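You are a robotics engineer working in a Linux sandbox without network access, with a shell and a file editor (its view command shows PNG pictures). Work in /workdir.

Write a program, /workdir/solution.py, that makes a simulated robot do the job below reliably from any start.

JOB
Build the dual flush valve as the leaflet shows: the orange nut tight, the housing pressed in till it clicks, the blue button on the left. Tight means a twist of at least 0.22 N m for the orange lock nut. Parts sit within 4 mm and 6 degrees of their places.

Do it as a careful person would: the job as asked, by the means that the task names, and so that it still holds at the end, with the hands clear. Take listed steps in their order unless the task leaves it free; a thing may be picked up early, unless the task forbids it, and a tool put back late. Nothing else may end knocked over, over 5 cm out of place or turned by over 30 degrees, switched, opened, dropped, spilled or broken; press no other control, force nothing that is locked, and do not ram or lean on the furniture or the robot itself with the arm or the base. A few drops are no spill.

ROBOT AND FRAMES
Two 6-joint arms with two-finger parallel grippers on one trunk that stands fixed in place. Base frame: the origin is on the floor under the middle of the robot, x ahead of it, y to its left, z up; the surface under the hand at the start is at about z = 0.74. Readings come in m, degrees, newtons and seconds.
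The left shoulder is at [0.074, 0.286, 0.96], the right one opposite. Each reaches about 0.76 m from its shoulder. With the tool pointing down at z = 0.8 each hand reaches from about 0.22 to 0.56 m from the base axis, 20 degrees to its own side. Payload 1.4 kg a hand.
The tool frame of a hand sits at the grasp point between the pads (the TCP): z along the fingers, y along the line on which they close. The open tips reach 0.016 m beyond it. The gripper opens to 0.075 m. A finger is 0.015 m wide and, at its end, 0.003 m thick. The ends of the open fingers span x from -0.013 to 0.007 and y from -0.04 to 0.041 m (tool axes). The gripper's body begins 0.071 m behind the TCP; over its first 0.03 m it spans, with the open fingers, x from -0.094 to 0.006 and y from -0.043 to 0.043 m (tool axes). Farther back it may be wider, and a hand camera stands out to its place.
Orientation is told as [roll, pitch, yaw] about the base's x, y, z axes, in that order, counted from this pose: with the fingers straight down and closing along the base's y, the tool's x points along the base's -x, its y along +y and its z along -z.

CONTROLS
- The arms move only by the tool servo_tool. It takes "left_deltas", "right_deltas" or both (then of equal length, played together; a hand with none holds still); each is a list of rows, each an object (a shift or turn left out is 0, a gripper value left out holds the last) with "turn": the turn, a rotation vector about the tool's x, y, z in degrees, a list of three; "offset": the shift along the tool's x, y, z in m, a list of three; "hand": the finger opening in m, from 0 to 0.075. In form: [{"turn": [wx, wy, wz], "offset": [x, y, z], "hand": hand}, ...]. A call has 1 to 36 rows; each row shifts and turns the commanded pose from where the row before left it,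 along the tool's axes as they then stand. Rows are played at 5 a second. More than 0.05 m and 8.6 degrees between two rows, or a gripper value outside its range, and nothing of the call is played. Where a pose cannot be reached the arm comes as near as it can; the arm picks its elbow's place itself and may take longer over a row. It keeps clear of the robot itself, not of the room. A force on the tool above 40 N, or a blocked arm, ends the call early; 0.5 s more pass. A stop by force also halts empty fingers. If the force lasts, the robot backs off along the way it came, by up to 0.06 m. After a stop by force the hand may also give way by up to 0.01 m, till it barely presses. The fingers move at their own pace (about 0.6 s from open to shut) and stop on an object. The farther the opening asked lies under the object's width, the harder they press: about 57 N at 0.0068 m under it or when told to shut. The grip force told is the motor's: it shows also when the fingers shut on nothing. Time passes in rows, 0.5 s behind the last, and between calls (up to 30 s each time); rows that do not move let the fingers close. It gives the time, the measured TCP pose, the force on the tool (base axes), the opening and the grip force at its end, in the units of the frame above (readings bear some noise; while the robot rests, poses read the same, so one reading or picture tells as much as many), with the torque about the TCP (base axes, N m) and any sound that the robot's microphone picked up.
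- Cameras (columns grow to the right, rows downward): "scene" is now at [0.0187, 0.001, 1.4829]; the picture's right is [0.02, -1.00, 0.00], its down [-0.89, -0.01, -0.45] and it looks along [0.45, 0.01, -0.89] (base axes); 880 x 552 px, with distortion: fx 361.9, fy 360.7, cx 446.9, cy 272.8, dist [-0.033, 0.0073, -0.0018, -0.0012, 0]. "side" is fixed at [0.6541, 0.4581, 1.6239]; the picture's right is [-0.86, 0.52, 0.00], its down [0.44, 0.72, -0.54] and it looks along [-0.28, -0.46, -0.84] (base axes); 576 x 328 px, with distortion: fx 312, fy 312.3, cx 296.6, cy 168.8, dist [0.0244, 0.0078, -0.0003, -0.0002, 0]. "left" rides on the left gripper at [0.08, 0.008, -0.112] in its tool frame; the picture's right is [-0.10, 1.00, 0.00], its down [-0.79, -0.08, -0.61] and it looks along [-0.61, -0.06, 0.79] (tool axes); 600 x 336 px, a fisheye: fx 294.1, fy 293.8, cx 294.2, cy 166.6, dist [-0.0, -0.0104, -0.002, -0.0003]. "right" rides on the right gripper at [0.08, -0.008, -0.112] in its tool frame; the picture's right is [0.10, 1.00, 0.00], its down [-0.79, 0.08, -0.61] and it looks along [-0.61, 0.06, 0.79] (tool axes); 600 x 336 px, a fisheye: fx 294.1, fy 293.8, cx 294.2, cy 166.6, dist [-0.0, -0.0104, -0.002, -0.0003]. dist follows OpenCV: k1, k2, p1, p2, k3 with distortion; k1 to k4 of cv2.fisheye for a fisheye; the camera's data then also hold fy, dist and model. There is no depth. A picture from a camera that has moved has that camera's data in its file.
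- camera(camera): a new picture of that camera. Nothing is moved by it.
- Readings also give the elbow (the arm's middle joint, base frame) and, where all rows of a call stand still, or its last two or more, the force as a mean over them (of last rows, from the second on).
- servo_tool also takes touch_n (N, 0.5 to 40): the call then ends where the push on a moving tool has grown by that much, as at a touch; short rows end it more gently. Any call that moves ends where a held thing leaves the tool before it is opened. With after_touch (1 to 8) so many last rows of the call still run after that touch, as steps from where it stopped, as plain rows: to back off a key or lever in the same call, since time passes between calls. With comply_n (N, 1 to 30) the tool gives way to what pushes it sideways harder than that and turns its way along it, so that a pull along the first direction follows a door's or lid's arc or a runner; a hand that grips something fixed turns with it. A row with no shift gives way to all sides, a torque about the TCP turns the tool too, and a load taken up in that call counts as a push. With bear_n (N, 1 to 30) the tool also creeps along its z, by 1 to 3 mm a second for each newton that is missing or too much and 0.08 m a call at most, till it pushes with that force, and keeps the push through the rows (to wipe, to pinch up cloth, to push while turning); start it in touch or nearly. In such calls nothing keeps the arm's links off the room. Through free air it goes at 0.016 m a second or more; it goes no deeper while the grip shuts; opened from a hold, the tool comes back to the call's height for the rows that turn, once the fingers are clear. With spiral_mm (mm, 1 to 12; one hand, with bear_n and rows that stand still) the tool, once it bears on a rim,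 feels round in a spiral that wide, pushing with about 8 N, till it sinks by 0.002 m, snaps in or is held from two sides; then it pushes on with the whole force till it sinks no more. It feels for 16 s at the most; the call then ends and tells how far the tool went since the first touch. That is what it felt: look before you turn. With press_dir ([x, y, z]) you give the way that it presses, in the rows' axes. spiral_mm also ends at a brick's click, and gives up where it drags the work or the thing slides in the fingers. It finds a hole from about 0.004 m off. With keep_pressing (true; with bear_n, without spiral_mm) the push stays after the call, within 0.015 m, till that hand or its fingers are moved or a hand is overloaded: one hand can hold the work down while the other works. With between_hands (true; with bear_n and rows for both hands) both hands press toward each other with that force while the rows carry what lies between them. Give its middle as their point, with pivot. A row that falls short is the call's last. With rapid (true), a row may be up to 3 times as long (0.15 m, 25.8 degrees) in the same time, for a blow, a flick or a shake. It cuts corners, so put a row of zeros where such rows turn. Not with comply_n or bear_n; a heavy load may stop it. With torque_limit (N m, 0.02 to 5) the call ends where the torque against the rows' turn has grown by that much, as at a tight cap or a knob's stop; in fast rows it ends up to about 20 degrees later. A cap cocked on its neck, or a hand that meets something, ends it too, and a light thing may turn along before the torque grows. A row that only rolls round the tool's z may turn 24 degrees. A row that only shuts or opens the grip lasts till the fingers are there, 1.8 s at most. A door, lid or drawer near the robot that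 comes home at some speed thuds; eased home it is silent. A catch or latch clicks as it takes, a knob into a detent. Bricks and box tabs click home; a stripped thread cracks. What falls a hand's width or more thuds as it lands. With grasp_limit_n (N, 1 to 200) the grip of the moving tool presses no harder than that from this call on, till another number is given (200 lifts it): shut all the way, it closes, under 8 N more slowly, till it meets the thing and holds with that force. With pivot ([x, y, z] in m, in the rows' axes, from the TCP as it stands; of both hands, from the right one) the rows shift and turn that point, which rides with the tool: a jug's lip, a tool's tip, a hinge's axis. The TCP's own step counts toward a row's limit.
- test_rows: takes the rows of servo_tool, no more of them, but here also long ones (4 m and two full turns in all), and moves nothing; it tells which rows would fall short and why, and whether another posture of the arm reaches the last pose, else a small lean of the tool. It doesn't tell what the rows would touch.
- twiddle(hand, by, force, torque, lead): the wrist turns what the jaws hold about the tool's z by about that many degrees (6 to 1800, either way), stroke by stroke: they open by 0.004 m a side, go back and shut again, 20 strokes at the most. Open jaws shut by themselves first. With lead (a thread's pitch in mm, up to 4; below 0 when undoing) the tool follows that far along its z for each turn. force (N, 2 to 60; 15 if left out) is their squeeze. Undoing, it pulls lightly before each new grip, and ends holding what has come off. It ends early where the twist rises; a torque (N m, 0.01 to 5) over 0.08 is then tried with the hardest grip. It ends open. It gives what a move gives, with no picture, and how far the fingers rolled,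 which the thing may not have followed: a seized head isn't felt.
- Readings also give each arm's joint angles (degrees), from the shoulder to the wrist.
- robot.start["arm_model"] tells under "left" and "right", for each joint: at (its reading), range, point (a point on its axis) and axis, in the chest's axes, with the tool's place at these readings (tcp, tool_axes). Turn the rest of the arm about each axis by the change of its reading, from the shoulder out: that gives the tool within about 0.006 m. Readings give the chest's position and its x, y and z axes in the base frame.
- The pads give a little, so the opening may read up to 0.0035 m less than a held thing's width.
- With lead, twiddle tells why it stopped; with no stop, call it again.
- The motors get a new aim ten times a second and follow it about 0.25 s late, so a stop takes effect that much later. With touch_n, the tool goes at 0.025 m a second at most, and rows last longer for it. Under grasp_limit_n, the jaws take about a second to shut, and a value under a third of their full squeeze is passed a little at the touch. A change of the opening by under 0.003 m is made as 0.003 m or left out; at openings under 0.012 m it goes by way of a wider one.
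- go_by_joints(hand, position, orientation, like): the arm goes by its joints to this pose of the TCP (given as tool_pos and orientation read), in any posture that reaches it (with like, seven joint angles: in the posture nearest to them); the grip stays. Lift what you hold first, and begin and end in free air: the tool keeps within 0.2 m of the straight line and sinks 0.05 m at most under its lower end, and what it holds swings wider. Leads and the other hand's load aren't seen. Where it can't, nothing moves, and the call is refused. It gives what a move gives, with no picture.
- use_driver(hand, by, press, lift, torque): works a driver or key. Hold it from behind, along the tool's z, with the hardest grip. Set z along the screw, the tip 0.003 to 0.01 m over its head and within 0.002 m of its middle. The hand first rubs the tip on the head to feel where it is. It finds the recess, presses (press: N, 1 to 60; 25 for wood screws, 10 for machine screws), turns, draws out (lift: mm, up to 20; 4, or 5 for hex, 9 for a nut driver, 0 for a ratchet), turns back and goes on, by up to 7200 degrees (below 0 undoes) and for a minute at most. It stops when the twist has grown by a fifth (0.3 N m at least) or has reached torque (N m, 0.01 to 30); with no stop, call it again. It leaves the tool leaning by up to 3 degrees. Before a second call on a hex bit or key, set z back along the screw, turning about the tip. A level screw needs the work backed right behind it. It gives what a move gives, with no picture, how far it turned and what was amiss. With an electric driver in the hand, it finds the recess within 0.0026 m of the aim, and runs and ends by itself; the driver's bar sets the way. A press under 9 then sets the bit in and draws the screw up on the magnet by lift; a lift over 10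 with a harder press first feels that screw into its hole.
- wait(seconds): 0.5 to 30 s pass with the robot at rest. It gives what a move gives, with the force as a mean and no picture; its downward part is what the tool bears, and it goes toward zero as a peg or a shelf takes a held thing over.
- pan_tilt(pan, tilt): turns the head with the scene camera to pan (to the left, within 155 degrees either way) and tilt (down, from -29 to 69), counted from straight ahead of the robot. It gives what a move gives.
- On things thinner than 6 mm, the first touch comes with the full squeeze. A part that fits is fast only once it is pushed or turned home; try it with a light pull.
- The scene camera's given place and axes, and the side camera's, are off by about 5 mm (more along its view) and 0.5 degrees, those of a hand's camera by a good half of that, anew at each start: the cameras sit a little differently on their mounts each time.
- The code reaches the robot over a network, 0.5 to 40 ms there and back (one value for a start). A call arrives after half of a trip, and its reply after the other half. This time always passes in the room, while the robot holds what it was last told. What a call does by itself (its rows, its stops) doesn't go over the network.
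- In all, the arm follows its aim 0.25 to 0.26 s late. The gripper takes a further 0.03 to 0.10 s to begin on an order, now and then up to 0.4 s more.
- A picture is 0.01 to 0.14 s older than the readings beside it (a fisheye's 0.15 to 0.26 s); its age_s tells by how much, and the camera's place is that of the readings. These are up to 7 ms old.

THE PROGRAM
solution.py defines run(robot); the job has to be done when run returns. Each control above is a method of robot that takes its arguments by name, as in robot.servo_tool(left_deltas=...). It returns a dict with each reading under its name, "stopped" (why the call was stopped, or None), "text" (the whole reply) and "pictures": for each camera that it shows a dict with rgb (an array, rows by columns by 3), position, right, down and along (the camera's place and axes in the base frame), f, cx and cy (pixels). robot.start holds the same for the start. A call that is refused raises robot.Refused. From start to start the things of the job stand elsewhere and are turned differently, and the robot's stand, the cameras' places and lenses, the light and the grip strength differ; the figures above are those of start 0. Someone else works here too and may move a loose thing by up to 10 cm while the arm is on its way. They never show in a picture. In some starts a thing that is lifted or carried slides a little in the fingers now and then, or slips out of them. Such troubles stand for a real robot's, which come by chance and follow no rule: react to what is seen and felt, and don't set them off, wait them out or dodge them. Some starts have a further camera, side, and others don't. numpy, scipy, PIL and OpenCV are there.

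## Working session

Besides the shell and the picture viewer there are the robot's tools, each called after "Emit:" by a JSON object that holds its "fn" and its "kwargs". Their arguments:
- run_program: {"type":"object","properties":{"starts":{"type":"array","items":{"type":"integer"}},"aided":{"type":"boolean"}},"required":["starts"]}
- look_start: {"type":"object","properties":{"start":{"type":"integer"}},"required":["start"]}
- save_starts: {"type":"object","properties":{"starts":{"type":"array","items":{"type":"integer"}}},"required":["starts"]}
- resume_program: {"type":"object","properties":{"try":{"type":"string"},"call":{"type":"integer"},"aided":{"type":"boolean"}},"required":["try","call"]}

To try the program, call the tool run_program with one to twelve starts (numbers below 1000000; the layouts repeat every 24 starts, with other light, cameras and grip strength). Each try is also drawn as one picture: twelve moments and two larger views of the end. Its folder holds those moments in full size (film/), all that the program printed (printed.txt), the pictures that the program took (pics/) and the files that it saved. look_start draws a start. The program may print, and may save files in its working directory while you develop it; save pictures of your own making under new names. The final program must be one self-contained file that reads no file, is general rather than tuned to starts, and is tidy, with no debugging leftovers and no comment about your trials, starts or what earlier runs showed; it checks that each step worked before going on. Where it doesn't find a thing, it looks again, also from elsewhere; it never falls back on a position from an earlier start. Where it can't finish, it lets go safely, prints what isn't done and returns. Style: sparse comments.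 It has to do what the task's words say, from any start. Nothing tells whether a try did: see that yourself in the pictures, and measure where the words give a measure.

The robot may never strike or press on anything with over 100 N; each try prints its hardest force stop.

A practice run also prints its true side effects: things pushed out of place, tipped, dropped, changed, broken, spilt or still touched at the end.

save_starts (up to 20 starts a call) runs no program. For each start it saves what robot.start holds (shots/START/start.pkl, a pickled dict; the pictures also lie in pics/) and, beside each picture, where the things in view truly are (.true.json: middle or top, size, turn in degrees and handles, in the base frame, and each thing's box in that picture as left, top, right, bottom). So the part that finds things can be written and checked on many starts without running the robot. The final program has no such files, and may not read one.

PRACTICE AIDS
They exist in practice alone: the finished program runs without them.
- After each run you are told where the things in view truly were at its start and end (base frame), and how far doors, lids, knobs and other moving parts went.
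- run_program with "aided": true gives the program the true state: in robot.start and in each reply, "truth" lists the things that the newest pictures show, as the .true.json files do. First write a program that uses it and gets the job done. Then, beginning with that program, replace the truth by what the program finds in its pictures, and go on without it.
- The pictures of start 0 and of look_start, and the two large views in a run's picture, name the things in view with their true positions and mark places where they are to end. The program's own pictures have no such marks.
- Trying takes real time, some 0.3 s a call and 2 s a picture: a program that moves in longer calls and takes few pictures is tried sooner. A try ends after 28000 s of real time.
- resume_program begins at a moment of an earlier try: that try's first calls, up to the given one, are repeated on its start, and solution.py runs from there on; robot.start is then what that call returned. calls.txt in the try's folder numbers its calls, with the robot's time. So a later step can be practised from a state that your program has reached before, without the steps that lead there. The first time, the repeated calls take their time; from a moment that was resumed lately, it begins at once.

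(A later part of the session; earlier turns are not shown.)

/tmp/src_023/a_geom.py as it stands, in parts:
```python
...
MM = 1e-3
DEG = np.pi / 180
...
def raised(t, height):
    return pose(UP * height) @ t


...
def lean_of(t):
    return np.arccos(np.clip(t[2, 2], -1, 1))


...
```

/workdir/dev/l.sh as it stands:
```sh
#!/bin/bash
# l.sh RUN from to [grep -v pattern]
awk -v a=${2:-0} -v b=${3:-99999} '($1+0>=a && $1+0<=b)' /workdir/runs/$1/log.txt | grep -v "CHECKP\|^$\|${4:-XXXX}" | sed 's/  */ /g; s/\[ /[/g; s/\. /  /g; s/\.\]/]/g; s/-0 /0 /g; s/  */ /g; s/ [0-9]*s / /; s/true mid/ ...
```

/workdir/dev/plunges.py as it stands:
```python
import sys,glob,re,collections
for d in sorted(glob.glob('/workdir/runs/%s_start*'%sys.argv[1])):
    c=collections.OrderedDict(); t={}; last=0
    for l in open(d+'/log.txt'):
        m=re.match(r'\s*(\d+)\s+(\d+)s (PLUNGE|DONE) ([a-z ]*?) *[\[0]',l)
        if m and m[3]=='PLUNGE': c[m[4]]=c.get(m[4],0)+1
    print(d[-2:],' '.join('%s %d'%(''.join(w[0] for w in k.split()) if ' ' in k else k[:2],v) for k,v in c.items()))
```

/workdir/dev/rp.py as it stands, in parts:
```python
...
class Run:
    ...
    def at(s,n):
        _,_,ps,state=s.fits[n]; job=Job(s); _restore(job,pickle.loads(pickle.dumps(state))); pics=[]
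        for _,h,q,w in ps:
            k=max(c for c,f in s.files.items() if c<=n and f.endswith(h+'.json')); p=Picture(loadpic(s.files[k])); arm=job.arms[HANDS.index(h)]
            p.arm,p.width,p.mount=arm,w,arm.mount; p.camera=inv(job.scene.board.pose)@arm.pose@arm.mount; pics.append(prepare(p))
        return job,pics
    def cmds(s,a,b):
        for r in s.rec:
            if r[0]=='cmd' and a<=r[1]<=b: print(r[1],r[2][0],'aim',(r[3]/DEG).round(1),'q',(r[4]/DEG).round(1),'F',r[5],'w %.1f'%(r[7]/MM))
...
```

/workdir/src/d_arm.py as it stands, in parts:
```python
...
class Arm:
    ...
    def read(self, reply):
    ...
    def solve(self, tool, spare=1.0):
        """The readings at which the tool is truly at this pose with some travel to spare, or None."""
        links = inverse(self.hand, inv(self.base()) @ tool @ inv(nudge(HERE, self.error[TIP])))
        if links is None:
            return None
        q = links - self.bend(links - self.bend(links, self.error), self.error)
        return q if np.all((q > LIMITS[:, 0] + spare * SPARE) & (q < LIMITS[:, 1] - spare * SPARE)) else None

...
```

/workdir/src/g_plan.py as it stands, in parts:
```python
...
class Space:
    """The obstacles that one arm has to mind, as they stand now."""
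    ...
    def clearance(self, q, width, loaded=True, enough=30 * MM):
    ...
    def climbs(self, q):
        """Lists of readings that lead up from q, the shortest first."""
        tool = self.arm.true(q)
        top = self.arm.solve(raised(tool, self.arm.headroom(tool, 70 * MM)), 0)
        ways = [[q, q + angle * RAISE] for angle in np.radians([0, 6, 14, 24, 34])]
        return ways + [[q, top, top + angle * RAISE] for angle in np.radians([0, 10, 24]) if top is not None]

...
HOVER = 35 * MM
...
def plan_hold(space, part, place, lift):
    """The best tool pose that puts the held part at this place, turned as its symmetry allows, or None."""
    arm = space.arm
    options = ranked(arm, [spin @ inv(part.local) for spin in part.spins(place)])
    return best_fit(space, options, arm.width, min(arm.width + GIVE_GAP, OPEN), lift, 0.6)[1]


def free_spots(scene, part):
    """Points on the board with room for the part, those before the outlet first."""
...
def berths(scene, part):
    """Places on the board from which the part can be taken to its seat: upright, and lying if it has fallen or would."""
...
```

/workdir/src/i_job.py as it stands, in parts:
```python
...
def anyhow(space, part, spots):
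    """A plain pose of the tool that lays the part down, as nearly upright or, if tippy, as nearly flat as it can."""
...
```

Emit:
{"fn": "run_program", "kwargs": {"starts": [78,80,81,82,86,87,88,91,93,94], "aided": true}}

```text
start 78: the program ran to its end; ended at 1294 s after 533 calls; force stops 0; side effects: none; picture: runs/024_start78/film.png
truly, at the start (base frame, m): red valve seal middle [0.579, 0.105, 0.756], turned 174.0 degrees; overflow tube middle [0.499, 0.155, 0.789], turned 180.0 degrees; green valve float middle [0.442, 0.085, 0.759], turned 151.0 degrees; blue valve float middle [0.3, -0.016, 0.764], turned 172.0 degrees; float cage middle [0.293, 0.175, 0.79], turned -57.0 degrees; bridge leg middle [0.525, -0.31, 0.817], turned -90.0 degrees; bridge leg middle [0.525, -0.37, 0.817], turned -90.0 degrees; valve bridge middle [0.339, -0.346, 0.754], turned 80.0 degrees; blue push button middle [0.568, -0.09, 0.773], turned -83.0 degrees; green push button middle [0.563, -0.25, 0.773], turned -10.0 degrees; orange lock nut middle [0.482, 0.278, 0.758], turned -47.0 degrees; button housing middle [0.346, -0.225, 0.761], turned -149.0 degrees; flush valve outlet middle [0.46, -0.07, 0.784], turned -90.0 degrees; black work board middle [0.44, -0.07, 0.757], turned -90.0 degrees
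truly, at the end (base frame, m): red valve seal middle [0.46, -0.07, 0.788], turned 158.0 degrees; overflow tube middle [0.46, -0.07, 0.835], turned 43.0 degrees; green valve float middle [0.442, 0.085, 0.759], turned 151.0 degrees; blue valve float middle [0.3, -0.016, 0.764], turned 172.0 degrees; float cage middle [0.293, 0.175, 0.79], turned -57.0 degrees; bridge leg middle [0.46, -0.025, 0.836], turned 93.0 degrees; bridge leg middle [0.525, -0.37, 0.817], turned -90.0 degrees; valve bridge middle [0.339, -0.346, 0.754], turned 80.0 degrees; blue push button middle [0.568, -0.09, 0.773], turned -83.0 degrees; green push button middle [0.563, -0.25, 0.773], turned -10.0 degrees; orange lock nut middle [0.482, 0.278, 0.758], turned -47.0 degrees; button housing middle [0.346, -0.225, 0.761], turned -149.0 degrees; flush valve outlet middle [0.46, -0.07, 0.784], turned -90.0 degrees; black work board middle [0.44, -0.07, 0.757], turned -90.0 degrees
The left leg: it is not where it was.

start 80: the program ran to its end; ended at 1357 s after 625 calls; force stops 0; side effects: none; picture: runs/024_start80/film.png
truly, at the start (base frame, m): red valve seal middle [0.517, 0.353, 0.756], turned 171.0 degrees; overflow tube middle [0.309, 0.312, 0.789], turned 115.0 degrees; green valve float middle [0.398, 0.242, 0.759], turned 92.0 degrees; blue valve float middle [0.267, 0.153, 0.764], turned 74.0 degrees; float cage middle [0.241, 0.351, 0.79], turned 151.0 degrees; bridge leg middle [0.475, -0.16, 0.817], turned -90.0 degrees; bridge leg middle [0.475, -0.22, 0.817], turned -90.0 degrees; valve bridge middle [0.338, -0.184, 0.754], turned -71.0 degrees; blue push button middle [0.533, 0.058, 0.773], turned 120.0 degrees; green push button middle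 [0.494, -0.018, 0.773], turned 47.0 degrees; orange lock nut middle [0.379, 0.383, 0.758], turned -106.0 degrees; button housing middle [0.283, -0.054, 0.761], turned -27.0 degrees; flush valve outlet middle [0.41, 0.08, 0.784], turned -90.0 degrees; black work board middle [0.39, 0.08, 0.757], turned -90.0 degrees
truly, at the end (base frame, m): red valve seal middle [0.517, 0.353, 0.756], turned 171.0 degrees; overflow tube middle [0.309, 0.312, 0.789], turned 115.0 degrees; green valve float middle [0.398, 0.242, 0.759], turned 92.0 degrees; blue valve float middle [0.267, 0.153, 0.764], turned 74.0 degrees; float cage middle [0.241, 0.351, 0.79], turned 151.0 degrees; bridge leg middle [0.41, 0.125, 0.836], turned -60.0 degrees; bridge leg middle [0.41, 0.035, 0.836], turned -59.0 degrees; valve bridge middle [0.41, 0.08, 0.895], turned -90.0 degrees; blue push button middle [0.41, 0.094, 0.903], turned 90.0 degrees; green push button middle [0.41, 0.066, 0.903], turned 91.0 degrees; orange lock nut middle [0.379, 0.383, 0.758], turned -106.0 degrees; button housing middle [0.41, 0.08, 0.905], turned -90.0 degrees; flush valve outlet middle [0.41, 0.08, 0.784], turned -90.0 degrees; black work board middle [0.39, 0.08, 0.757], turned -90.0 degrees
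The bridge: its guides are not in place.
The blue button: there is no way to grip it.
The blue button: there is no way to grip it.

start 81: the program ran to its end; ended at 1098 s after 582 calls; force stops 0; side effects: none; picture: runs/024_start81/film.png
truly, at the start (base frame, m): red valve seal middle [0.316, -0.092, 0.756], turned -19.0 degrees; overflow tube middle [0.261, -0.18, 0.789], turned -58.0 degrees; green valve float middle [0.267, 0.128, 0.759], turned -102.0 degrees; blue valve float middle [0.294, 0.067, 0.764], turned -100.0 degrees; float cage middle [0.381, 0.256, 0.79], turned -118.0 degrees; bridge leg middle [0.475, -0.31, 0.817], turned -90.0 degrees; bridge leg middle [0.475, -0.37, 0.817], turned -90.0 degrees; valve bridge middle [0.418, -0.265, 0.754], turned 81.0 degrees; blue push button middle [0.528, -0.131, 0.773], turned 94.0 degrees; green push button middle [0.528, -0.201, 0.773], turned 147.0 degrees; orange lock nut middle [0.479, 0.236, 0.758], turned 139.0 degrees; button housing middle [0.395, -0.383, 0.761], turned -13.0 degrees; flush valve outlet middle [0.41, -0.07, 0.784], turned -90.0 degrees; black work board middle [0.39, -0.07, 0.757], turned -90.0 degrees; valve leaflet middle [0.666, 0.021, 0.873], turned -87.0 degrees
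truly, at the end (base frame, m): red valve seal middle [0.316, -0.092, 0.756], turned -19.0 degrees; overflow tube middle [0.261, -0.18, 0.789], turned -58.0 degrees; green valve float middle [0.267, 0.128, 0.759], turned -102.0 degrees; blue valve float middle [0.294, 0.067, 0.764], turned -100.0 degrees; float cage middle [0.381, 0.256, 0.79], turned -118.0 degrees; bridge leg middle [0.41, -0.025, 0.836], turned -46.0 degrees; bridge leg middle [0.41, -0.115, 0.836], turned -46.0 degrees; valve bridge middle [0.41, -0.07, 0.895], turned -90.0 degrees; blue push button middle [0.41, -0.056, 0.903], turned -179.0 degrees; green push button middle [0.41, -0.084, 0.903], turned -180.0 degrees; orange lock nut middle [0.479, 0.236, 0.758], turned 139.0 degrees; button housing middle [0.41, -0.07, 0.905], turned 90.0 degrees; flush valve outlet middle [0.41, -0.07, 0.784], turned -90.0 degrees; black work board middle [0.39, -0.07, 0.757], turned -90.0 degrees
The bridge: its guides are not in place.

start 82: the program ran to its end; ended at 1215 s after 650 calls; force stops 0; side effects: none; picture: runs/024_start82/film.png
truly, at the start (base frame, m): red valve seal middle [0.359, 0.053, 0.756], turned -20.0 degrees; overflow tube middle [0.417, 0.231, 0.789], turned 106.0 degrees; green valve float middle [0.552, 0.394, 0.759], turned -105.0 degrees; blue valve float middle [0.453, 0.455, 0.764], turned 78.0 degrees; float cage middle [0.32, 0.429, 0.79], turned -152.0 degrees; bridge leg middle [0.525, -0.16, 0.817], turned -90.0 degrees; bridge leg middle [0.525, -0.22, 0.817], turned -90.0 degrees; valve bridge middle [0.416, -0.203, 0.754], turned -11.0 degrees; blue push button middle [0.478, -0.064, 0.773], turned -115.0 degrees; green push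 button middle [0.489, -0.11, 0.773], turned -146.0 degrees; orange lock nut middle [0.413, 0.373, 0.758], turned 44.0 degrees; button housing middle [0.315, -0.105, 0.761], turned -8.0 degrees; flush valve outlet middle [0.46, 0.08, 0.784], turned -90.0 degrees; black work board middle [0.44, 0.08, 0.757], turned -90.0 degrees
truly, at the end (base frame, m): red valve seal middle [0.359, 0.053, 0.756], turned -20.0 degrees; overflow tube middle [0.417, 0.231, 0.789], turned 106.0 degrees; green valve float middle [0.552, 0.394, 0.759], turned -105.0 degrees; blue valve float middle [0.453, 0.455, 0.764], turned 78.0 degrees; float cage middle [0.32, 0.429, 0.79], turned -152.0 degrees; bridge leg middle [0.46, 0.125, 0.836], turned -58.0 degrees; bridge leg middle [0.46, 0.035, 0.836], turned -57.0 degrees; valve bridge middle [0.46, 0.081, 0.895], turned 90.0 degrees; blue push button middle [0.46, 0.095, 0.903], turned -89.0 degrees; green push button middle [0.489, -0.11, 0.773], turned -146.0 degrees; orange lock nut middle [0.413, 0.373, 0.758], turned 44.0 degrees; button housing middle [0.46, 0.081, 0.905], turned 91.0 degrees; flush valve outlet middle [0.46, 0.08, 0.784], turned -90.0 degrees; black work board middle [0.44, 0.08, 0.757], turned -90.0 degrees

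start 86: the program ran to its end; ended at 1008 s after 489 calls; force stops 0; side effects: none; picture: runs/024_start86/film.png
truly, at the start (base frame, m): red valve seal middle [0.523, 0.02, 0.756], turned -49.0 degrees; overflow tube middle [0.369, 0.211, 0.789], turned -4.0 degrees; green valve float middle [0.395, 0.147, 0.759], turned 34.0 degrees; blue valve float middle [0.296, 0.363, 0.764], turned 10.0 degrees; float cage middle [0.442, 0.415, 0.79], turned -89.0 degrees; bridge leg middle [0.475, -0.21, 0.817], turned -90.0 degrees; bridge leg middle [0.475, -0.27, 0.817], turned -90.0 degrees; valve bridge middle [0.386, -0.099, 0.754], turned -180.0 degrees; blue push button middle [0.53, -0.085, 0.773], turned -76.0 degrees; green push button middle [0.52, -0.152, 0.773], turned 106.0 degrees; orange lock nut middle [0.514, 0.248, 0.758], turned 144.0 degrees; button housing middle [0.399, -0.247, 0.761], turned -124.0 degrees; flush valve outlet middle [0.41, 0.03, 0.784], turned -90.0 degrees; black work board middle [0.39, 0.03, 0.757], turned -90.0 degrees; valve leaflet middle [0.69, -0.069, 0.873], turned -94.0 degrees
truly, at the end (base frame, m): red valve seal middle [0.523, 0.02, 0.756], turned -49.0 degrees; overflow tube middle [0.369, 0.211, 0.789], turned -4.0 degrees; green valve float middle [0.395, 0.147, 0.759], turned 34.0 degrees; blue valve float middle [0.296, 0.363, 0.764], turned 10.0 degrees; float cage middle [0.442, 0.415, 0.79], turned -90.0 degrees; bridge leg middle [0.406, 0.075, 0.836], turned -56.0 degrees; bridge leg middle [0.406, -0.015, 0.836], turned -47.0 degrees; valve bridge middle [0.402, 0.03, 0.896], turned -90.0 degrees; blue push button middle [0.402, 0.044, 0.903], turned -179.0 degrees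; green push button middle [0.402, 0.016, 0.903], turned -179.0 degrees; orange lock nut middle [0.514, 0.248, 0.758], turned 144.0 degrees; button housing middle [0.402, 0.03, 0.905], turned -90.0 degrees; flush valve outlet middle [0.41, 0.03, 0.784], turned -90.0 degrees; black work board middle [0.39, 0.03, 0.757], turned -90.0 degrees
The blue button: the way is out of reach.

start 87: the program ran to its end; ended at 894 s after 489 calls; force stops 0; side effects: valve full is still touched; picture: runs/024_start87/film.png
truly, at the start (base frame, m): red valve seal middle [0.352, 0.301, 0.756], turned 89.0 degrees; overflow tube middle [0.465, 0.405, 0.789], turned -42.0 degrees; green valve float middle [0.352, 0.439, 0.759], turned -10.0 degrees; blue valve float middle [0.408, 0.335, 0.764], turned 93.0 degrees; float cage middle [0.567, 0.069, 0.79], turned 81.0 degrees; bridge leg middle [0.525, -0.16, 0.817], turned -90.0 degrees; bridge leg middle [0.525, -0.22, 0.817], turned -90.0 degrees; valve bridge middle [0.329, 0.03, 0.754], turned 130.0 degrees; blue push button middle [0.542, -0.007, 0.773], turned 100.0 degrees; green push button middle [0.525, -0.06, 0.773], turned -120.0 degrees; orange lock nut middle [0.584, 0.41, 0.758], turned -130.0 degrees; button housing middle [0.328, -0.168, 0.761], turned 19.0 degrees; flush valve outlet middle [0.46, 0.08, 0.784], turned -90.0 degrees; black work board middle [0.44, 0.08, 0.757], turned -90.0 degrees; valve leaflet middle [0.755, 0.13, 0.873], turned -84.0 degrees
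truly, at the end (base frame, m): red valve seal middle [0.352, 0.301, 0.756], turned 89.0 degrees; overflow tube middle [0.465, 0.405, 0.789], turned -42.0 degrees; green valve float middle [0.352, 0.439, 0.759], turned -10.0 degrees; blue valve float middle [0.408, 0.335, 0.764], turned 93.0 degrees; float cage middle [0.567, 0.069, 0.79], turned 81.0 degrees; bridge leg middle [0.46, 0.125, 0.836], turned -59.0 degrees; bridge leg middle [0.46, 0.035, 0.836], turned -59.0 degrees; valve bridge middle [0.46, 0.08, 0.895], turned 90.0 degrees; blue push button middle [0.546, -0.009, 0.838], turned 101.0 degrees; green push button middle [0.525, -0.06, 0.773], turned -120.0 degrees; orange lock nut middle [0.584, 0.41, 0.758], turned -130.0 degrees; button housing middle [0.46, 0.08, 0.905], turned 90.0 degrees; flush valve outlet middle [0.46, 0.08, 0.784], turned -90.0 degrees; black work board middle [0.44, 0.08, 0.757], turned -90.0 degrees; valve leaflet middle [0.755, 0.13, 0.873], turned -84.0 degrees
line 2226, in recover
    self.set_aside(part)
    ~~~~~~~~~~~~~~^^^^^^
  File "solution.py", line 2315, in g
    r=f(self,*a,**k)
  File "solution.py", line 2063, in set_aside
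    self.go(arm, raised(tool, HOVER))
    ~~~~~~~^^^^^^^^^^^^^^^^^^^^^^^^^^
  File "solution.py", line 1603, in go
    raise Trouble("no free way for the %s arm" % arm.hand)
<run_path>.Trouble: no free way for the left arm

start 88: the program ran to its end; ended at 1316 s after 666 calls; force stops 0; side effects: none; picture: runs/024_start88/film.png
truly, at the start (base frame, m): red valve seal middle [0.318, -0.002, 0.756], turned -177.0 degrees; overflow tube middle [0.405, 0.239, 0.789], turned -175.0 degrees; green valve float middle [0.3, 0.176, 0.759], turned 127.0 degrees; blue valve float middle [0.575, 0.325, 0.764], turned 81.0 degrees; float cage middle [0.554, 0.229, 0.79], turned -179.0 degrees; bridge leg middle [0.525, -0.26, 0.817], turned -90.0 degrees; bridge leg middle [0.525, -0.32, 0.817], turned -90.0 degrees; valve bridge middle [0.335, -0.158, 0.754], turned 28.0 degrees; blue push button middle [0.548, -0.094, 0.773], turned 36.0 degrees; green push button middle [0.586, -0.196, 0.773], turned 91.0 degrees; orange lock nut middle [0.472, 0.338, 0.758], turned 140.0 degrees; button housing middle [0.337, -0.287, 0.761], turned -46.0 degrees; flush valve outlet middle [0.46, -0.02, 0.784], turned -90.0 degrees; black work board middle [0.44, -0.02, 0.757], turned -90.0 degrees
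truly, at the end (base frame, m): red valve seal middle [0.318, -0.002, 0.756], turned -177.0 degrees; overflow tube middle [0.405, 0.239, 0.789], turned -175.0 degrees; green valve float middle [0.3, 0.176, 0.759], turned 127.0 degrees; blue valve float middle [0.575, 0.325, 0.764], turned 81.0 degrees; float cage middle [0.554, 0.229, 0.79], turned -179.0 degrees; bridge leg middle [0.463, 0.025, 0.836], turned -45.0 degrees; bridge leg middle [0.464, -0.065, 0.836], turned -60.0 degrees; valve bridge middle [0.467, -0.02, 0.896], turned 90.0 degrees; blue push button middle [0.467, -0.006, 0.903], turned 0.0 degrees; green push button middle [0.468, -0.034, 0.903], turned -180.0 degrees; orange lock nut middle [0.472, 0.338, 0.758], turned 140.0 degrees; button housing middle [0.468, -0.02, 0.905], turned 90.0 degrees
The bridge: its guides are not in place.
The blue button: it cannot be set in as it is held.

start 91: the program ran to its end; ended at 1139 s after 588 calls; force stops 0; side effects: none; picture: runs/024_start91/film.png
truly, at the start (base frame, m): red valve seal middle [0.365, -0.019, 0.756], turned -61.0 degrees; overflow tube middle [0.384, 0.289, 0.789], turned -106.0 degrees; green valve float middle [0.504, 0.27, 0.759], turned 139.0 degrees; blue valve float middle [0.622, 0.108, 0.764], turned 122.0 degrees; float cage middle [0.464, 0.407, 0.79], turned 143.0 degrees; bridge leg middle [0.575, -0.21, 0.817], turned -90.0 degrees; bridge leg middle [0.575, -0.27, 0.817], turned -90.0 degrees; valve bridge middle [0.507, 0.154, 0.754], turned -174.0 degrees; blue push button middle [0.6, -0.076, 0.773], turned -36.0 degrees; green push button middle [0.495, -0.127, 0.773], turned 153.0 degrees; orange lock nut middle [0.621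, 0.333, 0.758], turned -27.0 degrees; button housing middle [0.381, -0.104, 0.761], turned -13.0 degrees; black work board middle [0.49, 0.03, 0.757], turned -90.0 degrees; flush valve outlet middle [0.51, 0.03, 0.784], turned -90.0 degrees
truly, at the end (base frame, m): red valve seal middle [0.365, -0.019, 0.756], turned -61.0 degrees; overflow tube middle [0.384, 0.289, 0.789], turned -106.0 degrees; green valve float middle [0.504, 0.27, 0.759], turned 139.0 degrees; blue valve float middle [0.622, 0.108, 0.764], turned 122.0 degrees; float cage middle [0.464, 0.407, 0.79], turned 143.0 degrees; bridge leg middle [0.51, 0.075, 0.836], turned -59.0 degrees; bridge leg middle [0.51, -0.015, 0.836], turned -60.0 degrees; valve bridge middle [0.511, 0.03, 0.895], turned 90.0 degrees; blue push button middle [0.51, 0.043, 0.903], turned -90.0 degrees; green push button middle [0.495, -0.127, 0.773], turned 153.0 degrees; orange lock nut middle [0.621, 0.333, 0.758], turned -27.0 degrees; button housing middle [0.511, 0.03, 0.905], turned -90.0 degrees

start 93: the program ran to its end; ended at 1032 s after 397 calls; force stops 0; side effects: none; picture: runs/024_start93/film.png
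truly, at the start (base frame, m): red valve seal middle [0.246, 0.118, 0.756], turned 79.0 degrees; overflow tube middle [0.259, -0.034, 0.789], turned 92.0 degrees; green valve float middle [0.537, 0.365, 0.759], turned -99.0 degrees; blue valve float middle [0.29, 0.058, 0.764], turned -114.0 degrees; float cage middle [0.421, 0.261, 0.79], turned -118.0 degrees; bridge leg middle [0.475, -0.21, 0.817], turned -90.0 degrees; bridge leg middle [0.475, -0.27, 0.817], turned -90.0 degrees; valve bridge middle [0.351, -0.155, 0.754], turned -144.0 degrees; blue push button middle [0.535, -0.049, 0.773], turned -47.0 degrees; green push button middle [0.53, -0.104, 0.773], turned -129.0 degrees; orange lock nut middle [0.512, 0.266, 0.758], turned 120.0 degrees; button housing middle [0.323, -0.251, 0.761], turned -176.0 degrees; flush valve outlet middle [0.41, 0.03, 0.784], turned -90.0 degrees; black work board middle [0.39, 0.03, 0.757], turned -90.0 degrees; valve leaflet middle [0.708, 0.034, 0.873], turned -80.0 degrees
truly, at the end (base frame, m): red valve seal middle [0.41, 0.03, 0.788], turned 44.0 degrees; overflow tube middle [0.41, 0.03, 0.835], turned 103.0 degrees; green valve float middle [0.537, 0.365, 0.759], turned -99.0 degrees; blue valve float middle [0.29, 0.058, 0.764], turned -114.0 degrees; float cage middle [0.421, 0.261, 0.79], turned -118.0 degrees; bridge leg middle [0.41, 0.075, 0.836], turned 147.0 degrees; bridge leg middle [0.475, -0.27, 0.817], turned -90.0 degrees; valve bridge middle [0.351, -0.155, 0.754], turned -144.0 degrees; blue push button middle [0.535, -0.049, 0.773], turned -47.0 degrees; green push button middle [0.53, -0.104, 0.773], turned -129.0 degrees; orange lock nut middle [0.512, 0.266, 0.758], turned 120.0 degrees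; button housing middle [0.323, -0.251, 0.761], turned -176.0 degrees; flush valve outlet middle [0.41, 0.03, 0.784], turned -90.0 degrees; black work board middle [0.39, 0.03, 0.757], turned -90.0 degrees

start 94: the program ran to its end; ended at 1569 s after 678 calls; force stops 1, the hardest at 40 N; side effects: none; picture: runs/024_start94/film.png
truly, at the start (base frame, m): red valve seal middle [0.496, 0.124, 0.756], turned -60.0 degrees; overflow tube middle [0.26, -0.107, 0.789], turned 5.0 degrees; green valve float middle [0.496, -0.027, 0.759], turned 93.0 degrees; blue valve float middle [0.314, -0.005, 0.764], turned -128.0 degrees; float cage middle [0.42, 0.189, 0.79], turned -55.0 degrees; bridge leg middle [0.475, -0.31, 0.817], turned -90.0 degrees; bridge leg middle [0.475, -0.37, 0.817], turned -90.0 degrees; valve bridge middle [0.372, -0.401, 0.754], turned 22.0 degrees; blue push button middle [0.537, -0.153, 0.773], turned 44.0 degrees; green push button middle [0.518, -0.205, 0.773], turned -49.0 degrees; orange lock nut middle [0.5, 0.245, 0.758], turned -4.0 degrees; button housing middle [0.345, -0.236, 0.761], turned -35.0 degrees; flush valve outlet middle [0.41, -0.07, 0.784], turned -90.0 degrees; black work board middle [0.39, -0.07, 0.757], turned -90.0 degrees
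truly, at the end (base frame, m): red valve seal middle [0.496, 0.124, 0.756], turned -61.0 degrees; overflow tube middle [0.26, -0.107, 0.789], turned 5.0 degrees; green valve float middle [0.496, -0.027, 0.759], turned 92.0 degrees; blue valve float middle [0.314, -0.005, 0.764], turned -128.0 degrees; float cage middle [0.42, 0.189, 0.79], turned -55.0 degrees; bridge leg middle [0.41, -0.025, 0.836], turned -46.0 degrees; bridge leg middle [0.41, -0.115, 0.836], turned -46.0 degrees; valve bridge middle [0.411, -0.07, 0.895], turned 90.0 degrees; blue push button middle [0.41, -0.056, 0.903], turned 0.0 degrees; green push button middle [0.518, -0.205, 0.773], turned -49.0 degrees; orange lock nut middle [0.5, 0.245, 0.758], turned -4.0 degrees; button housing middle [0.411, -0.07, 0.905], turned 90.0 degrees; flush valve outlet middle [0.41, -0.07, 0.784], turned -90.0 degrees; black work board middle [0.39, -0.07, 0.757], turned -90.0 degrees
The blue button: it is not where it was.
The blue button: it has turned in the fingers.
The blue button: it has turned in the fingers.
The blue button: the right arm was held up: stopped in row 2 (right hand): the force on the tool passed its limit at 40 N (the readings are from after the stop); the commanded pose is now the measured one.
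```

```bash
cd /workdir; grep -n "FUMBLE\|TROUBLE\|SCENARIO\|drop lean" runs/024_start87/log.txt runs/024_start94/log.txt runs/024_start80/log.txt | cut -c1-130; W=160 dev/l.sh 024_start87 476 500 | head -30; python dev/plunges.py 024
```

```text
runs/024_start87/log.txt:46:  36   93s SCENARIO 1
runs/024_start87/log.txt:276: 213  399s FUMBLE button housing 40
runs/024_start87/log.txt:293: 232  447s   drop lean 39
runs/024_start87/log.txt:493: 466  846s FUMBLE blue button aside
runs/024_start87/log.txt:512: 489  894s TROUBLE no free way for the left arm
runs/024_start87/log.txt:515: 489  894s TROUBLE no free way for the left arm
runs/024_start94/log.txt:46:  36   85s SCENARIO 1
runs/024_start94/log.txt:234: 164  339s FUMBLE button housing 40
runs/024_start94/log.txt:253: 178  390s   drop lean 70
runs/024_start94/log.txt:389: 313  692s FUMBLE blue button aside
runs/024_start94/log.txt:466: 389  917s TROUBLE it is not where it was
runs/024_start94/log.txt:568: 479 1162s TROUBLE it has turned in the fingers
runs/024_start94/log.txt:582: 484 1178s TROUBLE it has turned in the fingers
runs/024_start94/log.txt:602: 497 1211s TROUBLE the right arm was held up: stopped in row 2 (right hand): the force on the tool pa
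runs/024_start80/log.txt:46:  36   87s SCENARIO 2
runs/024_start80/log.txt:203: 132  290s TROUBLE its guides are not in place
runs/024_start80/log.txt:439: 338  631s FUMBLE blue button 60
runs/024_start80/log.txt:456: 361  689s   drop lean 31
runs/024_start80/log.txt:503: 405  807s TROUBLE there is no way to grip it
runs/024_start80/log.txt:550: 451  972s TROUBLE there is no way to grip it
 476 fit l B130/0.76 O187/0.59 z 1.7 zp 0.2
 476 blue button 114/0.57/0.57 [82.3 -87.2 0.3 0 0 11.4] T [82 -87 24] tilt 0 yaw 100.0 err [0.3 -0.2 0.2]
 486 settle 10 3.3 [2.6 -1.5 3.3 -2.1 0.7 -0.6]
 487 fingers left 0.0 -> 22.6 22.1
 488 g [0.1 0 -0.3 0 -0.1 0.1] [86.5 -86.4 65 -0.1 0 11.5] F [-9 5.3 -1.1]
 489 RECONSIDER blue button 0.50 False
 489 fit l B235/0.79 O13/0.87 z 0.4 zp 2.8
 489 blue button 92/0.57/0.50 [83.7 -85.1 66.4 4.2 -2.9 11.3] T [86 -89 89] tilt 6 yaw 101.0 err [-0.5 2.7 1.2]
 489 SET_ASIDE blue button
 489 TROUBLE no free way for the left arm
 489 RECOVER blue button 
 489 SET_ASIDE blue button
 489 TROUBLE no free way for the left arm
 489 Traceback (most recent call last):
 489 END real 1996s cpu 331
78 rs 1 ot 1 ll 1
80 ll 1 rl 1 br 1 bh 2 bb 2 gb 2
81 ll 1 rl 1 br 1 bh 3 bb 2 gb 2
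82 ll 1 rl 1 br 1 bh 6 bb 2
86 ll 1 rl 1 br 1 bh 3 bb 2 gb 2
87 ll 2 rl 1 br 1 bh 2
88 ll 1 rl 1 br 1 bh 3 bb 3 gb 2
91 ll 1 rl 1 br 1 bh 4 bb 2
93 rs 1 ot 1 ll 1
94 ll 1 rl 1 br 1 bh 1 bb 4
```

```bash
cd /workdir; W=160 dev/l.sh 024_start87 466 476 | head -20; cat > /tmp/c1.py <<'EOF'
exec(open('/workdir/dev/rp.py').read())
R=Run('024_start87'); R.cmds(470,489)
job,pics=R.at(489); sc=job.scene; arm=job.arms[0]; p=arm.held; print(p.name, arm.q/DEG)
space=Space(sc,arm,False)
tool=next((t for t in (plan_hold(space,p,pl,HOVER) for pl in berths(sc,p)) if t is not None),None); print(tool)
if tool is None: tool=anyhow(space,p,free_spots(sc,p))
print(tool.round(3),lean_of(tool@p.local)/DEG); q=arm.solve(raised(tool,HOVER),.2); print(q/DEG)
sp=Space(sc,arm); print(sp.clearance(arm.q,arm.width),sp.clearance(q,arm.width))
for up in sp.climbs(arm.q): print('up',[round(min(sp.clearance(x,arm.width) for x in np.linspace(a,b,12))/MM,1) for a,b in zip(up,up[1:])])
for up in sp.climbs(q): print('dn',[round(min(sp.clearance(x,arm.width) for x in np.linspace(a,b,12))/MM,1) for a,b in zip(up,up[1:])])
EOF
python /tmp/c1.py
```

```text
 466 fit l B411/0.72 O43/0.50 r B74/0.85 O0/0.00 z 1.2 zp 0.8
 466 bridge with housing 526/0.64/0.60 [0.1 -0.1 140.7 0.1 0.1 179.8] T [0 0 156] tilt 0 yaw 90.0 err [0.1 -0.1 -1.8]
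 466 DONE bridge with housing [0.1 -0.1 140.6 0.1 0.1 179.8] off 0.2 T [0 0 156] tilt 0 yaw 90.0 err [0.1 -0.1 -2 ] cpu 299 real 1913
 466 FUMBLE blue button aside
 466 FETCH blue button
 466 PICK blue button left [[0.54 0 0.8 ] az -78 t 30] 0.0230
 471 g [-3.9 0 -10.4 0.5 1 -0.2] F [4.6 -1.9 -1.5]
 472 fit l B182/0.76 O80/0.67 z 1.3 zp 0.5
 472 blue button 109/0.64/0.64 [82.3 -87.4 0.1 0 0 11.3] T [82 -87 24] tilt 0 yaw 100.0 err [0.3 -0.4 0 ]
 473 g [-0.3 0.6 0.6 0.2 0.2 0 ] F [6 -2.8 0 ]
 474 fit l B169/0.76 O141/0.62 z 1.2 zp 0.3
 474 blue button 111/0.60/0.60 [82.2 -87.3 0.3 0 0 10.8] T [82 -87 24] tilt 0 yaw 100.0 err [0.2 -0.3 0.2]
 475 g [0.6 0.1 5.6 -0.1 -0.6 -0.1] F [0.8 -0.1 2.5]
 476 fit l B130/0.76 O187/0.59 z 1.7 zp 0.2
 476 blue button 114/0.57/0.57 [82.3 -87.2 0.3 0 0 11.4] T [82 -87 24] tilt 0 yaw 100.0 err [0.3 -0.2 0.2]
470 l aim [ 27.9  67.7  24.7  67.2  66.7 -43.7] q [ 28.1  68.2  22.   68.4  67.4 -43.2] F [-9.4  4.3  0.1] w 36.5
471 l aim [ 28.6  63.9  34.9  59.6  66.8 -42.6] q [ 28.5  65.1  35.6  59.6  67.4 -43. ] F [ 4.6 -1.9 -1.5] w 36.5
473 l aim [ 28.7  63.8  40.8  53.6  66.2 -45.1] q [ 28.5  65.2  39.9  54.6  66.9 -44.5] F [ 6.  -2.8  0. ] w 36.5
475 l aim [ 28.7  67.   44.9  48.6  66.  -45.8] q [ 28.5  65.2  45.   49.1  66.8 -45.3] F [ 0.8 -0.1  2.5] w 36.5
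477 l aim [ 28.7  67.9  44.9  48.2  66.  -44.5] q [ 28.5  66.2  45.1  48.6  66.8 -45.2] F [-1.3  0.5  2.7] w 36.5
478 l aim [ 27.7  67.9  44.9  48.2  64.4 -45.9] q [ 28.   66.3  45.6  48.1  65.2 -45.3] F [-10.4   3.9   1.5] w 36.5
479 l aim [ 26.8  67.9  44.9  47.3  61.7 -44.5] q [ 26.9  66.4  45.5  48.   62.5 -45.3] F [-11.5   5.1   1.4] w 36.5
480 l aim [ 26.8  67.9  44.9  47.1  60.9 -44.2] q [ 26.9  66.5  45.4  47.8  61.8 -44.7] F [-4.7  2.8  1.5] w 36.5
481 l aim [ 26.5  67.9  44.9  47.1  60.3 -44.2] q [ 26.8  66.6  45.2  47.9  61.  -44.6] F [-11.3   3.6   1.1] w 36.5
482 l aim [ 26.4  67.9  44.9  47.1  60.3 -44.2] q [ 26.7  66.7  45.1  48.   61.  -44.7] F [-6.5  2.5  0.9] w 36.5
483 l aim [ 26.4  67.9  44.9  47.1  60.3 -45.3] q [ 26.7  66.7  45.1  47.3  61.  -44.7] F [ 3.7 -1.4  1.9] w 36.5
484 l aim [ 26.4  67.9  44.9  48.4  60.3 -45.4] q [ 26.7  66.7  45.6  47.4  61.  -45. ] F [-5.4  1.7  1.3] w 36.5
485 l aim [ 27.8  67.9  43.3  50.2  64.4 -45.4] q [ 27.4  66.5  44.5  49.4  63.7 -45.2] F [-11.3   6.3   0.7] w 36.5
486 l aim [ 28.1  67.9  43.3  48.5  64.9 -44.6] q [ 27.7  66.8  43.3  49.4  64.4 -45. ] F [-12.3   7.1   1.3] w 36.5
487 l aim [ 28.1  67.9  43.3  48.5  64.9 -44.6] q [ 27.7  67.1  42.8  49.2  64.5 -44.9] F [-14.2   7.4   0.7] w 22.6
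488 l aim [ 28.1  69.6  24.7  65.9  64.9 -44.6] q [ 27.8  68.1  26.1  64.8  64.6 -44.9] F [-9.   5.3 -1.1] w 22.6
blue button [ 27.68  68.44  25.31  65.29  64.57 -44.96]
None
[[-0.76  0.62 -0.2   0.35]
 [ 0.6   0.79  0.16  0.03]
 [ 0.26  0.   -0.97  0.79]
 [ 0.    0.    0.    1.  ]] 50.83015509125747
[42.39 61.55 52.17 81.51 88.49  5.59]
0.024575326466511303 0.00849459161970265
up [np.float64(24.6)]
up [np.float64(24.6)]
up [np.float64(24.6)]
up [np.float64(24.6)]
up [np.float64(24.6)]
up [np.float64(24.6), np.float64(24.6)]
up [np.float64(24.6), np.float64(24.6)]
up [np.float64(24.6), np.float64(24.6)]
dn [np.float64(8.5)]
dn [np.float64(4.5)]
dn [np.float64(4.5)]
dn [np.float64(4.5)]
dn [np.float64(5.1)]
dn [np.float64(4.9), np.float64(4.9)]
dn [np.float64(4.9), np.float64(4.6)]
dn [np.float64(4.9), np.float64(4.9)]
```

```bash
cd /workdir; W=170 dev/l.sh 024_start94 435 505 " fit l B[0-9/. ]*O[0-9/. ]*z [0-9.]* zp 0.0" | head -90
```

```text
 437 RECONSIDER bridge with housing 0.52 False
 437 fit l B363/0.74 O170/0.57 r B71/0.83 O127/0.57 z 1.3 zp 2.2
 437 bridge with housing 636/0.53/0.52 [0.8 -0.2 140.6 0.1 0 -180 ] T [0 0 156] tilt 0 yaw 90.0 err [0.8 -0.2 -1.9]
 437 FETCH blue button
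 437 PICK blue button right [[0.4 -0.19 0.77] az 8 t -2] 0.0230
 440 fit r B385/0.75 O505/0.64 z 1.2 zp 0.5
 440 blue button 94/0.73/0.73 [-50.7 -128 12.5 56.8 7.5 7 ] T [-27 -125 11] tilt 90 yaw -179.0 err [0 0.1 0.9]
 441 g [1.5 1.5 0.7 0.5 -0.4 0.1] F [1.2 -0.5 2.6]
 442 fit r B306/0.73 O483/0.58 z 1.2 zp 0.3
 442 blue button 93/0.66/0.66 [-50.7 -128.1 12.4 56.8 7.5 7 ] T [-27 -125 11] tilt 90 yaw -179.0 err [0 0.1 1 ]
 443 g [0.6 0.7 -0.7 0.1 0 0 ] F [0.9 -0.5 3.1]
 444 fit r B215/0.67 O465/0.55 z 0.8 zp 0.2
 444 blue button 94/0.60/0.60 [-50.8 -128.1 12.3 56.8 7.4 6.8] T [-27 -125 11] tilt 90 yaw -179.0 err [-0.1 0 1 ]
 447 settle 3 1.0 [0 0.8 -1 0 0.1 0.1]
 448 fingers right 0.0 -> 22.5 22.5
 449 g [0.6 -0.4 -4.5 -0.1 0.4 -0.1] [-50.4 -127 118.1 56.8 7.3 6.6] F [-0.2 0.4 -3.7]
 450 RECONSIDER blue button 0.46 False
 450 fit r B287/0.63 O508/0.57 z 6.4 zp 0.8
 450 blue button 79/0.68/0.48 [-49.9 -127 116.8 56.6 8.6 8.5] T [-26 -123 115] tilt 90 yaw 161.0 err [-0.3 -0.4 1.5]
 450 INSERT blue button
 450 PRESENT blue button
 452 OBSERVE blue button 
 453 THREAD blue button 0.1560 0.1490
 453 ALIGN blue button 0.1560
 455 RECONSIDER blue button 0.36 True
 455 RECONSIDER bridge with housing 0.52 False
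 455 fit l B187/0.70 O46/0.55 r B0/0.00 O0/0.00 z 2.8 zp 1.5
 455 blue button 150/0.66/0.36 [-2.2 5 182.7 1.8 1.2 0 ] T [-1 5 207] tilt 2 yaw 0.0 err [-0.5 0.5 -0.4]
 455 bridge with housing 398/0.58/0.53 [0.5 0 140.6 0 0 -179.9] T [0 0 156] tilt 0 yaw 90.0 err [0.5 0 -1.9]
 456 g [0 -1.5 -1.8 -0.6 0.1 -0.1] [0.6 12.8 160.2 0.1 0.6 0 ] F [1.2 -1.2 4 ]
 461 settle 5 1.0 [-0.3 -0.4 0.4 -0.2 -0.4 -0.1]
 463 fit l B182/0.68 O36/0.68 r B0/0.00 O0/0.00 z 2.1 zp 1.7
 463 blue button 130/0.60/0.34 [0.3 12.6 161.2 -1.4 0.2 -0.3] T [0 13 185] tilt 1 yaw 0.0 err [-0.3 -0.3 0.1]
 463 bridge with housing 520/0.58/0.42 [0.6 0.2 140.6 -0.1 -0.1 -179.9] T [0 0 156] tilt 0 yaw 90.0 err [0.5 0.2 -2 ]
 465 settle 2 0.9 [0.1 0.3 -1.1 0.9 -1.1 -0.3]
 467 fit l B182/0.68 O34/0.55 r B0/0.00 O0/0.00 z 0.8 zp 1.4
 467 blue button 127/0.58/0.33 [-0.1 14.5 159.6 -1.2 -1.2 -0.3] T [0 14 183] tilt 1 yaw 0.0 err [-0.6 0 0.5]
 467 bridge with housing 517/0.58/0.40 [0.5 0 140.6 -0.1 -0.1 -179.8] T [0 0 156] tilt 0 yaw 90.0 err [0.4 -0.1 -1.9]
 467 aligned [-0.5 0.5 3.6 1.2 -1.2 -0.5]
 467 PLUNGE blue button 0.1560
 469 plunged [-0.2 13.2 151.7 -0.5 0.5 -0.3] F [0.4 -2.5 2.6]
 469 DRIVE blue button 0.1490 
 470 g [0.4 0.7 0.9 0.2 -0.2 0.1] [0.6 14.8 149 -0.2 -0.2 0.2] F [-1.3 0.1 3.4] push 0
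 473 RECONSIDER blue button 0.20 False
 473 RECONSIDER bridge with housing 0.38 False
 473 fit l B165/0.70 O31/0.58 r B0/0.00 O0/0.00 z 1.5 zp 1.4
 473 blue button 75/0.44/0.17 [-1.8 14.9 147.5 0.4 -0.3 0.1] T [-1 15 172] tilt 0 yaw 0.0 err [-0.6 -0.3 -0.6]
 473 bridge with housing 464/0.56/0.38 [-0.1 -0.2 140.6 -0.2 0 -179.9] T [-1 1 156] tilt 0 yaw 90.0 err [0.9 -1.2 -2 ]
 473 THREAD blue button 0.1420 0.1380
 473 ALIGN blue button 0.1420
 475 RECONSIDER blue button 0.18 False
 475 RECONSIDER bridge with housing 0.37 False
 475 fit l B166/0.70 O30/0.49 r B0/0.00 O0/0.00 z 0.7 zp 1.3
 475 blue button 70/0.44/0.17 [-3.1 15.1 147.1 1.9 -0.3 -0.2] T [-1 15 172] tilt 0 yaw 0.0 err [-1.3 0 -1 ]
 475 bridge with housing 458/0.57/0.37 [-0.1 -0.1 140.6 -0.2 0 -179.9] T [-1 0 156] tilt 0 yaw 90.0 err [0.9 -0.1 -2 ]
 477 settle 2 0.9 [0.1 -0.4 -0.2 -0.5 0.3 -0.6]
 479 RECONSIDER blue button 0.16 True
 479 fit l B166/0.70 O29/0.37 r B0/0.00 O0/0.00 z 1.3 zp 1.7
 479 blue button 47/0.47/0.20 [7.7 14.6 146.8 -18.7 0.4 -0.6] T [1 14 171] tilt 2 yaw 0.0 err [-1.1 0.8 -1.6]
 479 bridge with housing 444/0.56/0.32 [0.6 -0.2 140.6 -0.1 0 -179.9] T [1 0 156] tilt 0 yaw 90.0 err [-0.4 -0.2 -1.9]
 479 TROUBLE it has turned in the fingers
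 479 RECOVER blue button 
 479 INSTALL blue button 
 479 INSERT blue button
 479 PRESENT blue button
 481 OBSERVE blue button 
 482 THREAD blue button 0.1560 0.1490
 482 ALIGN blue button 0.1560
 484 RECONSIDER blue button 0.18 True
 484 RECONSIDER bridge with housing 0.33 True
 484 fit l B211/0.61 O38/0.68 r B0/0.00 O0/0.00 z 1.2 zp 0.3
 484 blue button 145/0.60/0.35 [-5.8 14.7 192.5 17.1 -0.1 0.9] T [1 16 215] tilt 17 yaw 1.0 err [0.3 -1.4 0.3]
 484 bridge with housing 473/0.60/0.57 [6.7 -0.5 140.4 3.6 -0.1 179.6] T [7 0 156] tilt 3 yaw 89.0 err [0.6 -0.6 -2.2]
 484 TROUBLE it has turned in the fingers
 484 RECOVER blue button 
 484 SET_ASIDE blue button
 485 g [0 0 -0.1 0 0.1 0 ] [-5.9 14.6 227.4 17.2 -0.1 0.9] F [1.7 0.2 -3.9]
 489 RECONSIDER blue button 0.46 False
 489 fit r B120/0.59 O509/0.51 z 4.1 zp 0.8
 489 blue button 79/0.62/0.52 [-73.8 156.5 46.4 57.3 -0.2 -1 ] T [-50 155 45] tilt 85 yaw -3.0 err [0.1 1.4 1.9]
 490 g [2.4 1.3 0.2 0.6 -0.3 0 ] [-67.8 160.6 16.1 57.3 -0.1 0.5] F [-2.9 -3.1 0.7]
 490 settle 0 0.9 [2.4 1.3 0.2 0.6 -0.3 0 ]
 490 DRIVE blue button 0.0089 
 491 g [-0.2 1.5 0 0.5 0.1 0 ] [-70.4 160.9 12.6 57.3 -0.1 0.4] F [2.6 3 3.1] push 0
 492 g [-0.3 1.9 3.4 0.5 0.1 -0.1] [-70.5 161.3 12.5 57.3 -0.2 0.3] F [7.6 7.4 3.9] push 0
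 493 LET_GO blue button 0.0800
 494 fingers right 41.0 -> 41.3 0.0
 495 g [5.6 5.9 -11.6 1.5 -1.4 0 ] F [-25.6 -27.8 -4.9]
 495 INSTALL blue button 
 495 SURVEY
```

```bash
cd /workdir; for s in 80 81 88; do n=$(grep "TROUBLE its guides" runs/024_start$s/log.txt | head -1 | awk '{print $1}'); echo "== $s"; W=140 dev/l.sh 024_start$s $((n-12)) $((n+22)) " fit \| g \|glide\|settle\|bridge [0-9]" | head -24; done
```

```text
== 80
 121 fingers left 0.0 -> 31.0 31.3
 123 INSERT bridge
 123 PRESENT bridge
 124 OBSERVE bridge 
 126 THREAD bridge 0.1550 0.1406
 126 ALIGN bridge 0.1550
 128 RECONSIDER left leg 0.12 False
 128 RECONSIDER right leg 0.46 False
 128 right leg 100/0.46/0.46 [0 -45 19 0 0.1 30 ] T [0 -45 87] tilt 0 yaw -60.0 err [0 0.1 0 ]
 128 MISSING left leg
 130 RECONSIDER left leg 0.12 False
 130 RECONSIDER right leg 0.46 False
 130 right leg 100/0.47/0.47 [0 -45 19 0 0.1 30 ] T [0 -45 87] tilt 0 yaw -60.0 err [0 0.1 0 ]
 130 MISSING left leg
 132 RECONSIDER left leg 0.12 False
 132 RECONSIDER right leg 0.49 False
 132 right leg 99/0.49/0.49 [0 -45 19 0 0 30] T [0 -45 87] tilt 0 yaw -60.0 err [0 0 0]
 132 MISSING left leg
 132 TROUBLE its guides are not in place
 132 RECOVER bridge 
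 132 SET_ASIDE bridge
 138 DRIVE bridge -0.0022 
 142 LET_GO bridge 0.0800
 143 fingers left 50.0 -> 50.0 0.1
== 81
 120 fingers right 0.0 -> 31.3 31.8
 122 INSERT bridge
 122 PRESENT bridge
 123 OBSERVE bridge 
 124 THREAD bridge 0.1550 0.1406
 124 ALIGN bridge 0.1550
 126 RECONSIDER left leg 0.36 True
 126 RECONSIDER right leg 0.37 False
 126 left leg 80/0.48/0.48 [0 45.1 19 -3.4 1.8 45 ] T [0 45 87] tilt 0 yaw -45.0 err [-4.1 2.2 -0.2]
 126 right leg 176/0.37/0.37 [0 -45 19 0 0 45] T [0 -45 87] tilt 0 yaw -45.0 err [0 0.1 0 ]
 128 RECONSIDER left leg 0.41 False
 128 RECONSIDER right leg 0.37 False
 128 left leg 80/0.41/0.41 [0 45.1 19 -3.4 1.7 45 ] T [0 45 87] tilt 0 yaw -45.0 err [-4.1 2.1 -0.1]
 128 right leg 176/0.37/0.37 [0 -45 19 0 0 45] T [0 -45 87] tilt 0 yaw -45.0 err [0 0 -0]
 130 RECONSIDER left leg 0.36 False
 130 RECONSIDER right leg 0.38 False
 130 left leg 80/0.43/0.33 [0 45.1 19 -3.4 1.8 45 ] T [0 45 87] tilt 0 yaw -45.0 err [-4.1 2.2 -0.1]
 130 right leg 176/0.38/0.38 [0 -45 19 0.1 0 45 ] T [0 -45 87] tilt 0 yaw -45.0 err [0.2 0 0 ]
 130 TROUBLE its guides are not in place
 130 RECOVER bridge 
 130 SET_ASIDE bridge
 137 DRIVE bridge -0.0022 
 140 LET_GO bridge 0.0800
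 141 fingers right 39.0 -> 39.1 0.0
== 88
 179 RECONSIDER left leg 0.31 False
 179 RECONSIDER right leg 0.30 False
 179 left leg 82/0.33/0.31 [0 45 19 0 0.1 45 ] T [0 45 87] tilt 0 yaw -45.0 err [0 0.1 0 ]
 179 right leg 144/0.30/0.30 [0 -45 19 0 0 30] T [0 -45 87] tilt 0 yaw -60.0 err [0.1 0 0 ]
 184 RECONSIDER left leg 0.12 False
 184 right leg 107/0.36/0.36 [0 -45 19 0 0 30] T [0 -45 87] tilt 0 yaw -60.0 err [0 0 -0]
 184 MISSING left leg
 187 RECONSIDER left leg 0.12 False
 187 RECONSIDER right leg 0.32 False
 187 right leg 132/0.32/0.32 [0 -45 19 0 0 30] T [0 -45 87] tilt 0 yaw -60.0 err [0 0 0]
 187 MISSING left leg
 190 RECONSIDER left leg 0.15 False
 190 RECONSIDER right leg 0.33 False
 190 right leg 131/0.32/0.32 [0 -45 19 0 0 30] T [0 -45 87] tilt 0 yaw -60.0 err [0 0 -0]
 190 MISSING left leg
 190 TROUBLE its guides are not in place
 190 RECOVER bridge 
 190 SET_ASIDE bridge
 191 TROUBLE there is no place to put it down
 191 RECOVER bridge 
 191 SET_ASIDE bridge
 192 TROUBLE there is no place to put it down
 192 RECOVER bridge 
 192 SET_ASIDE bridge
```

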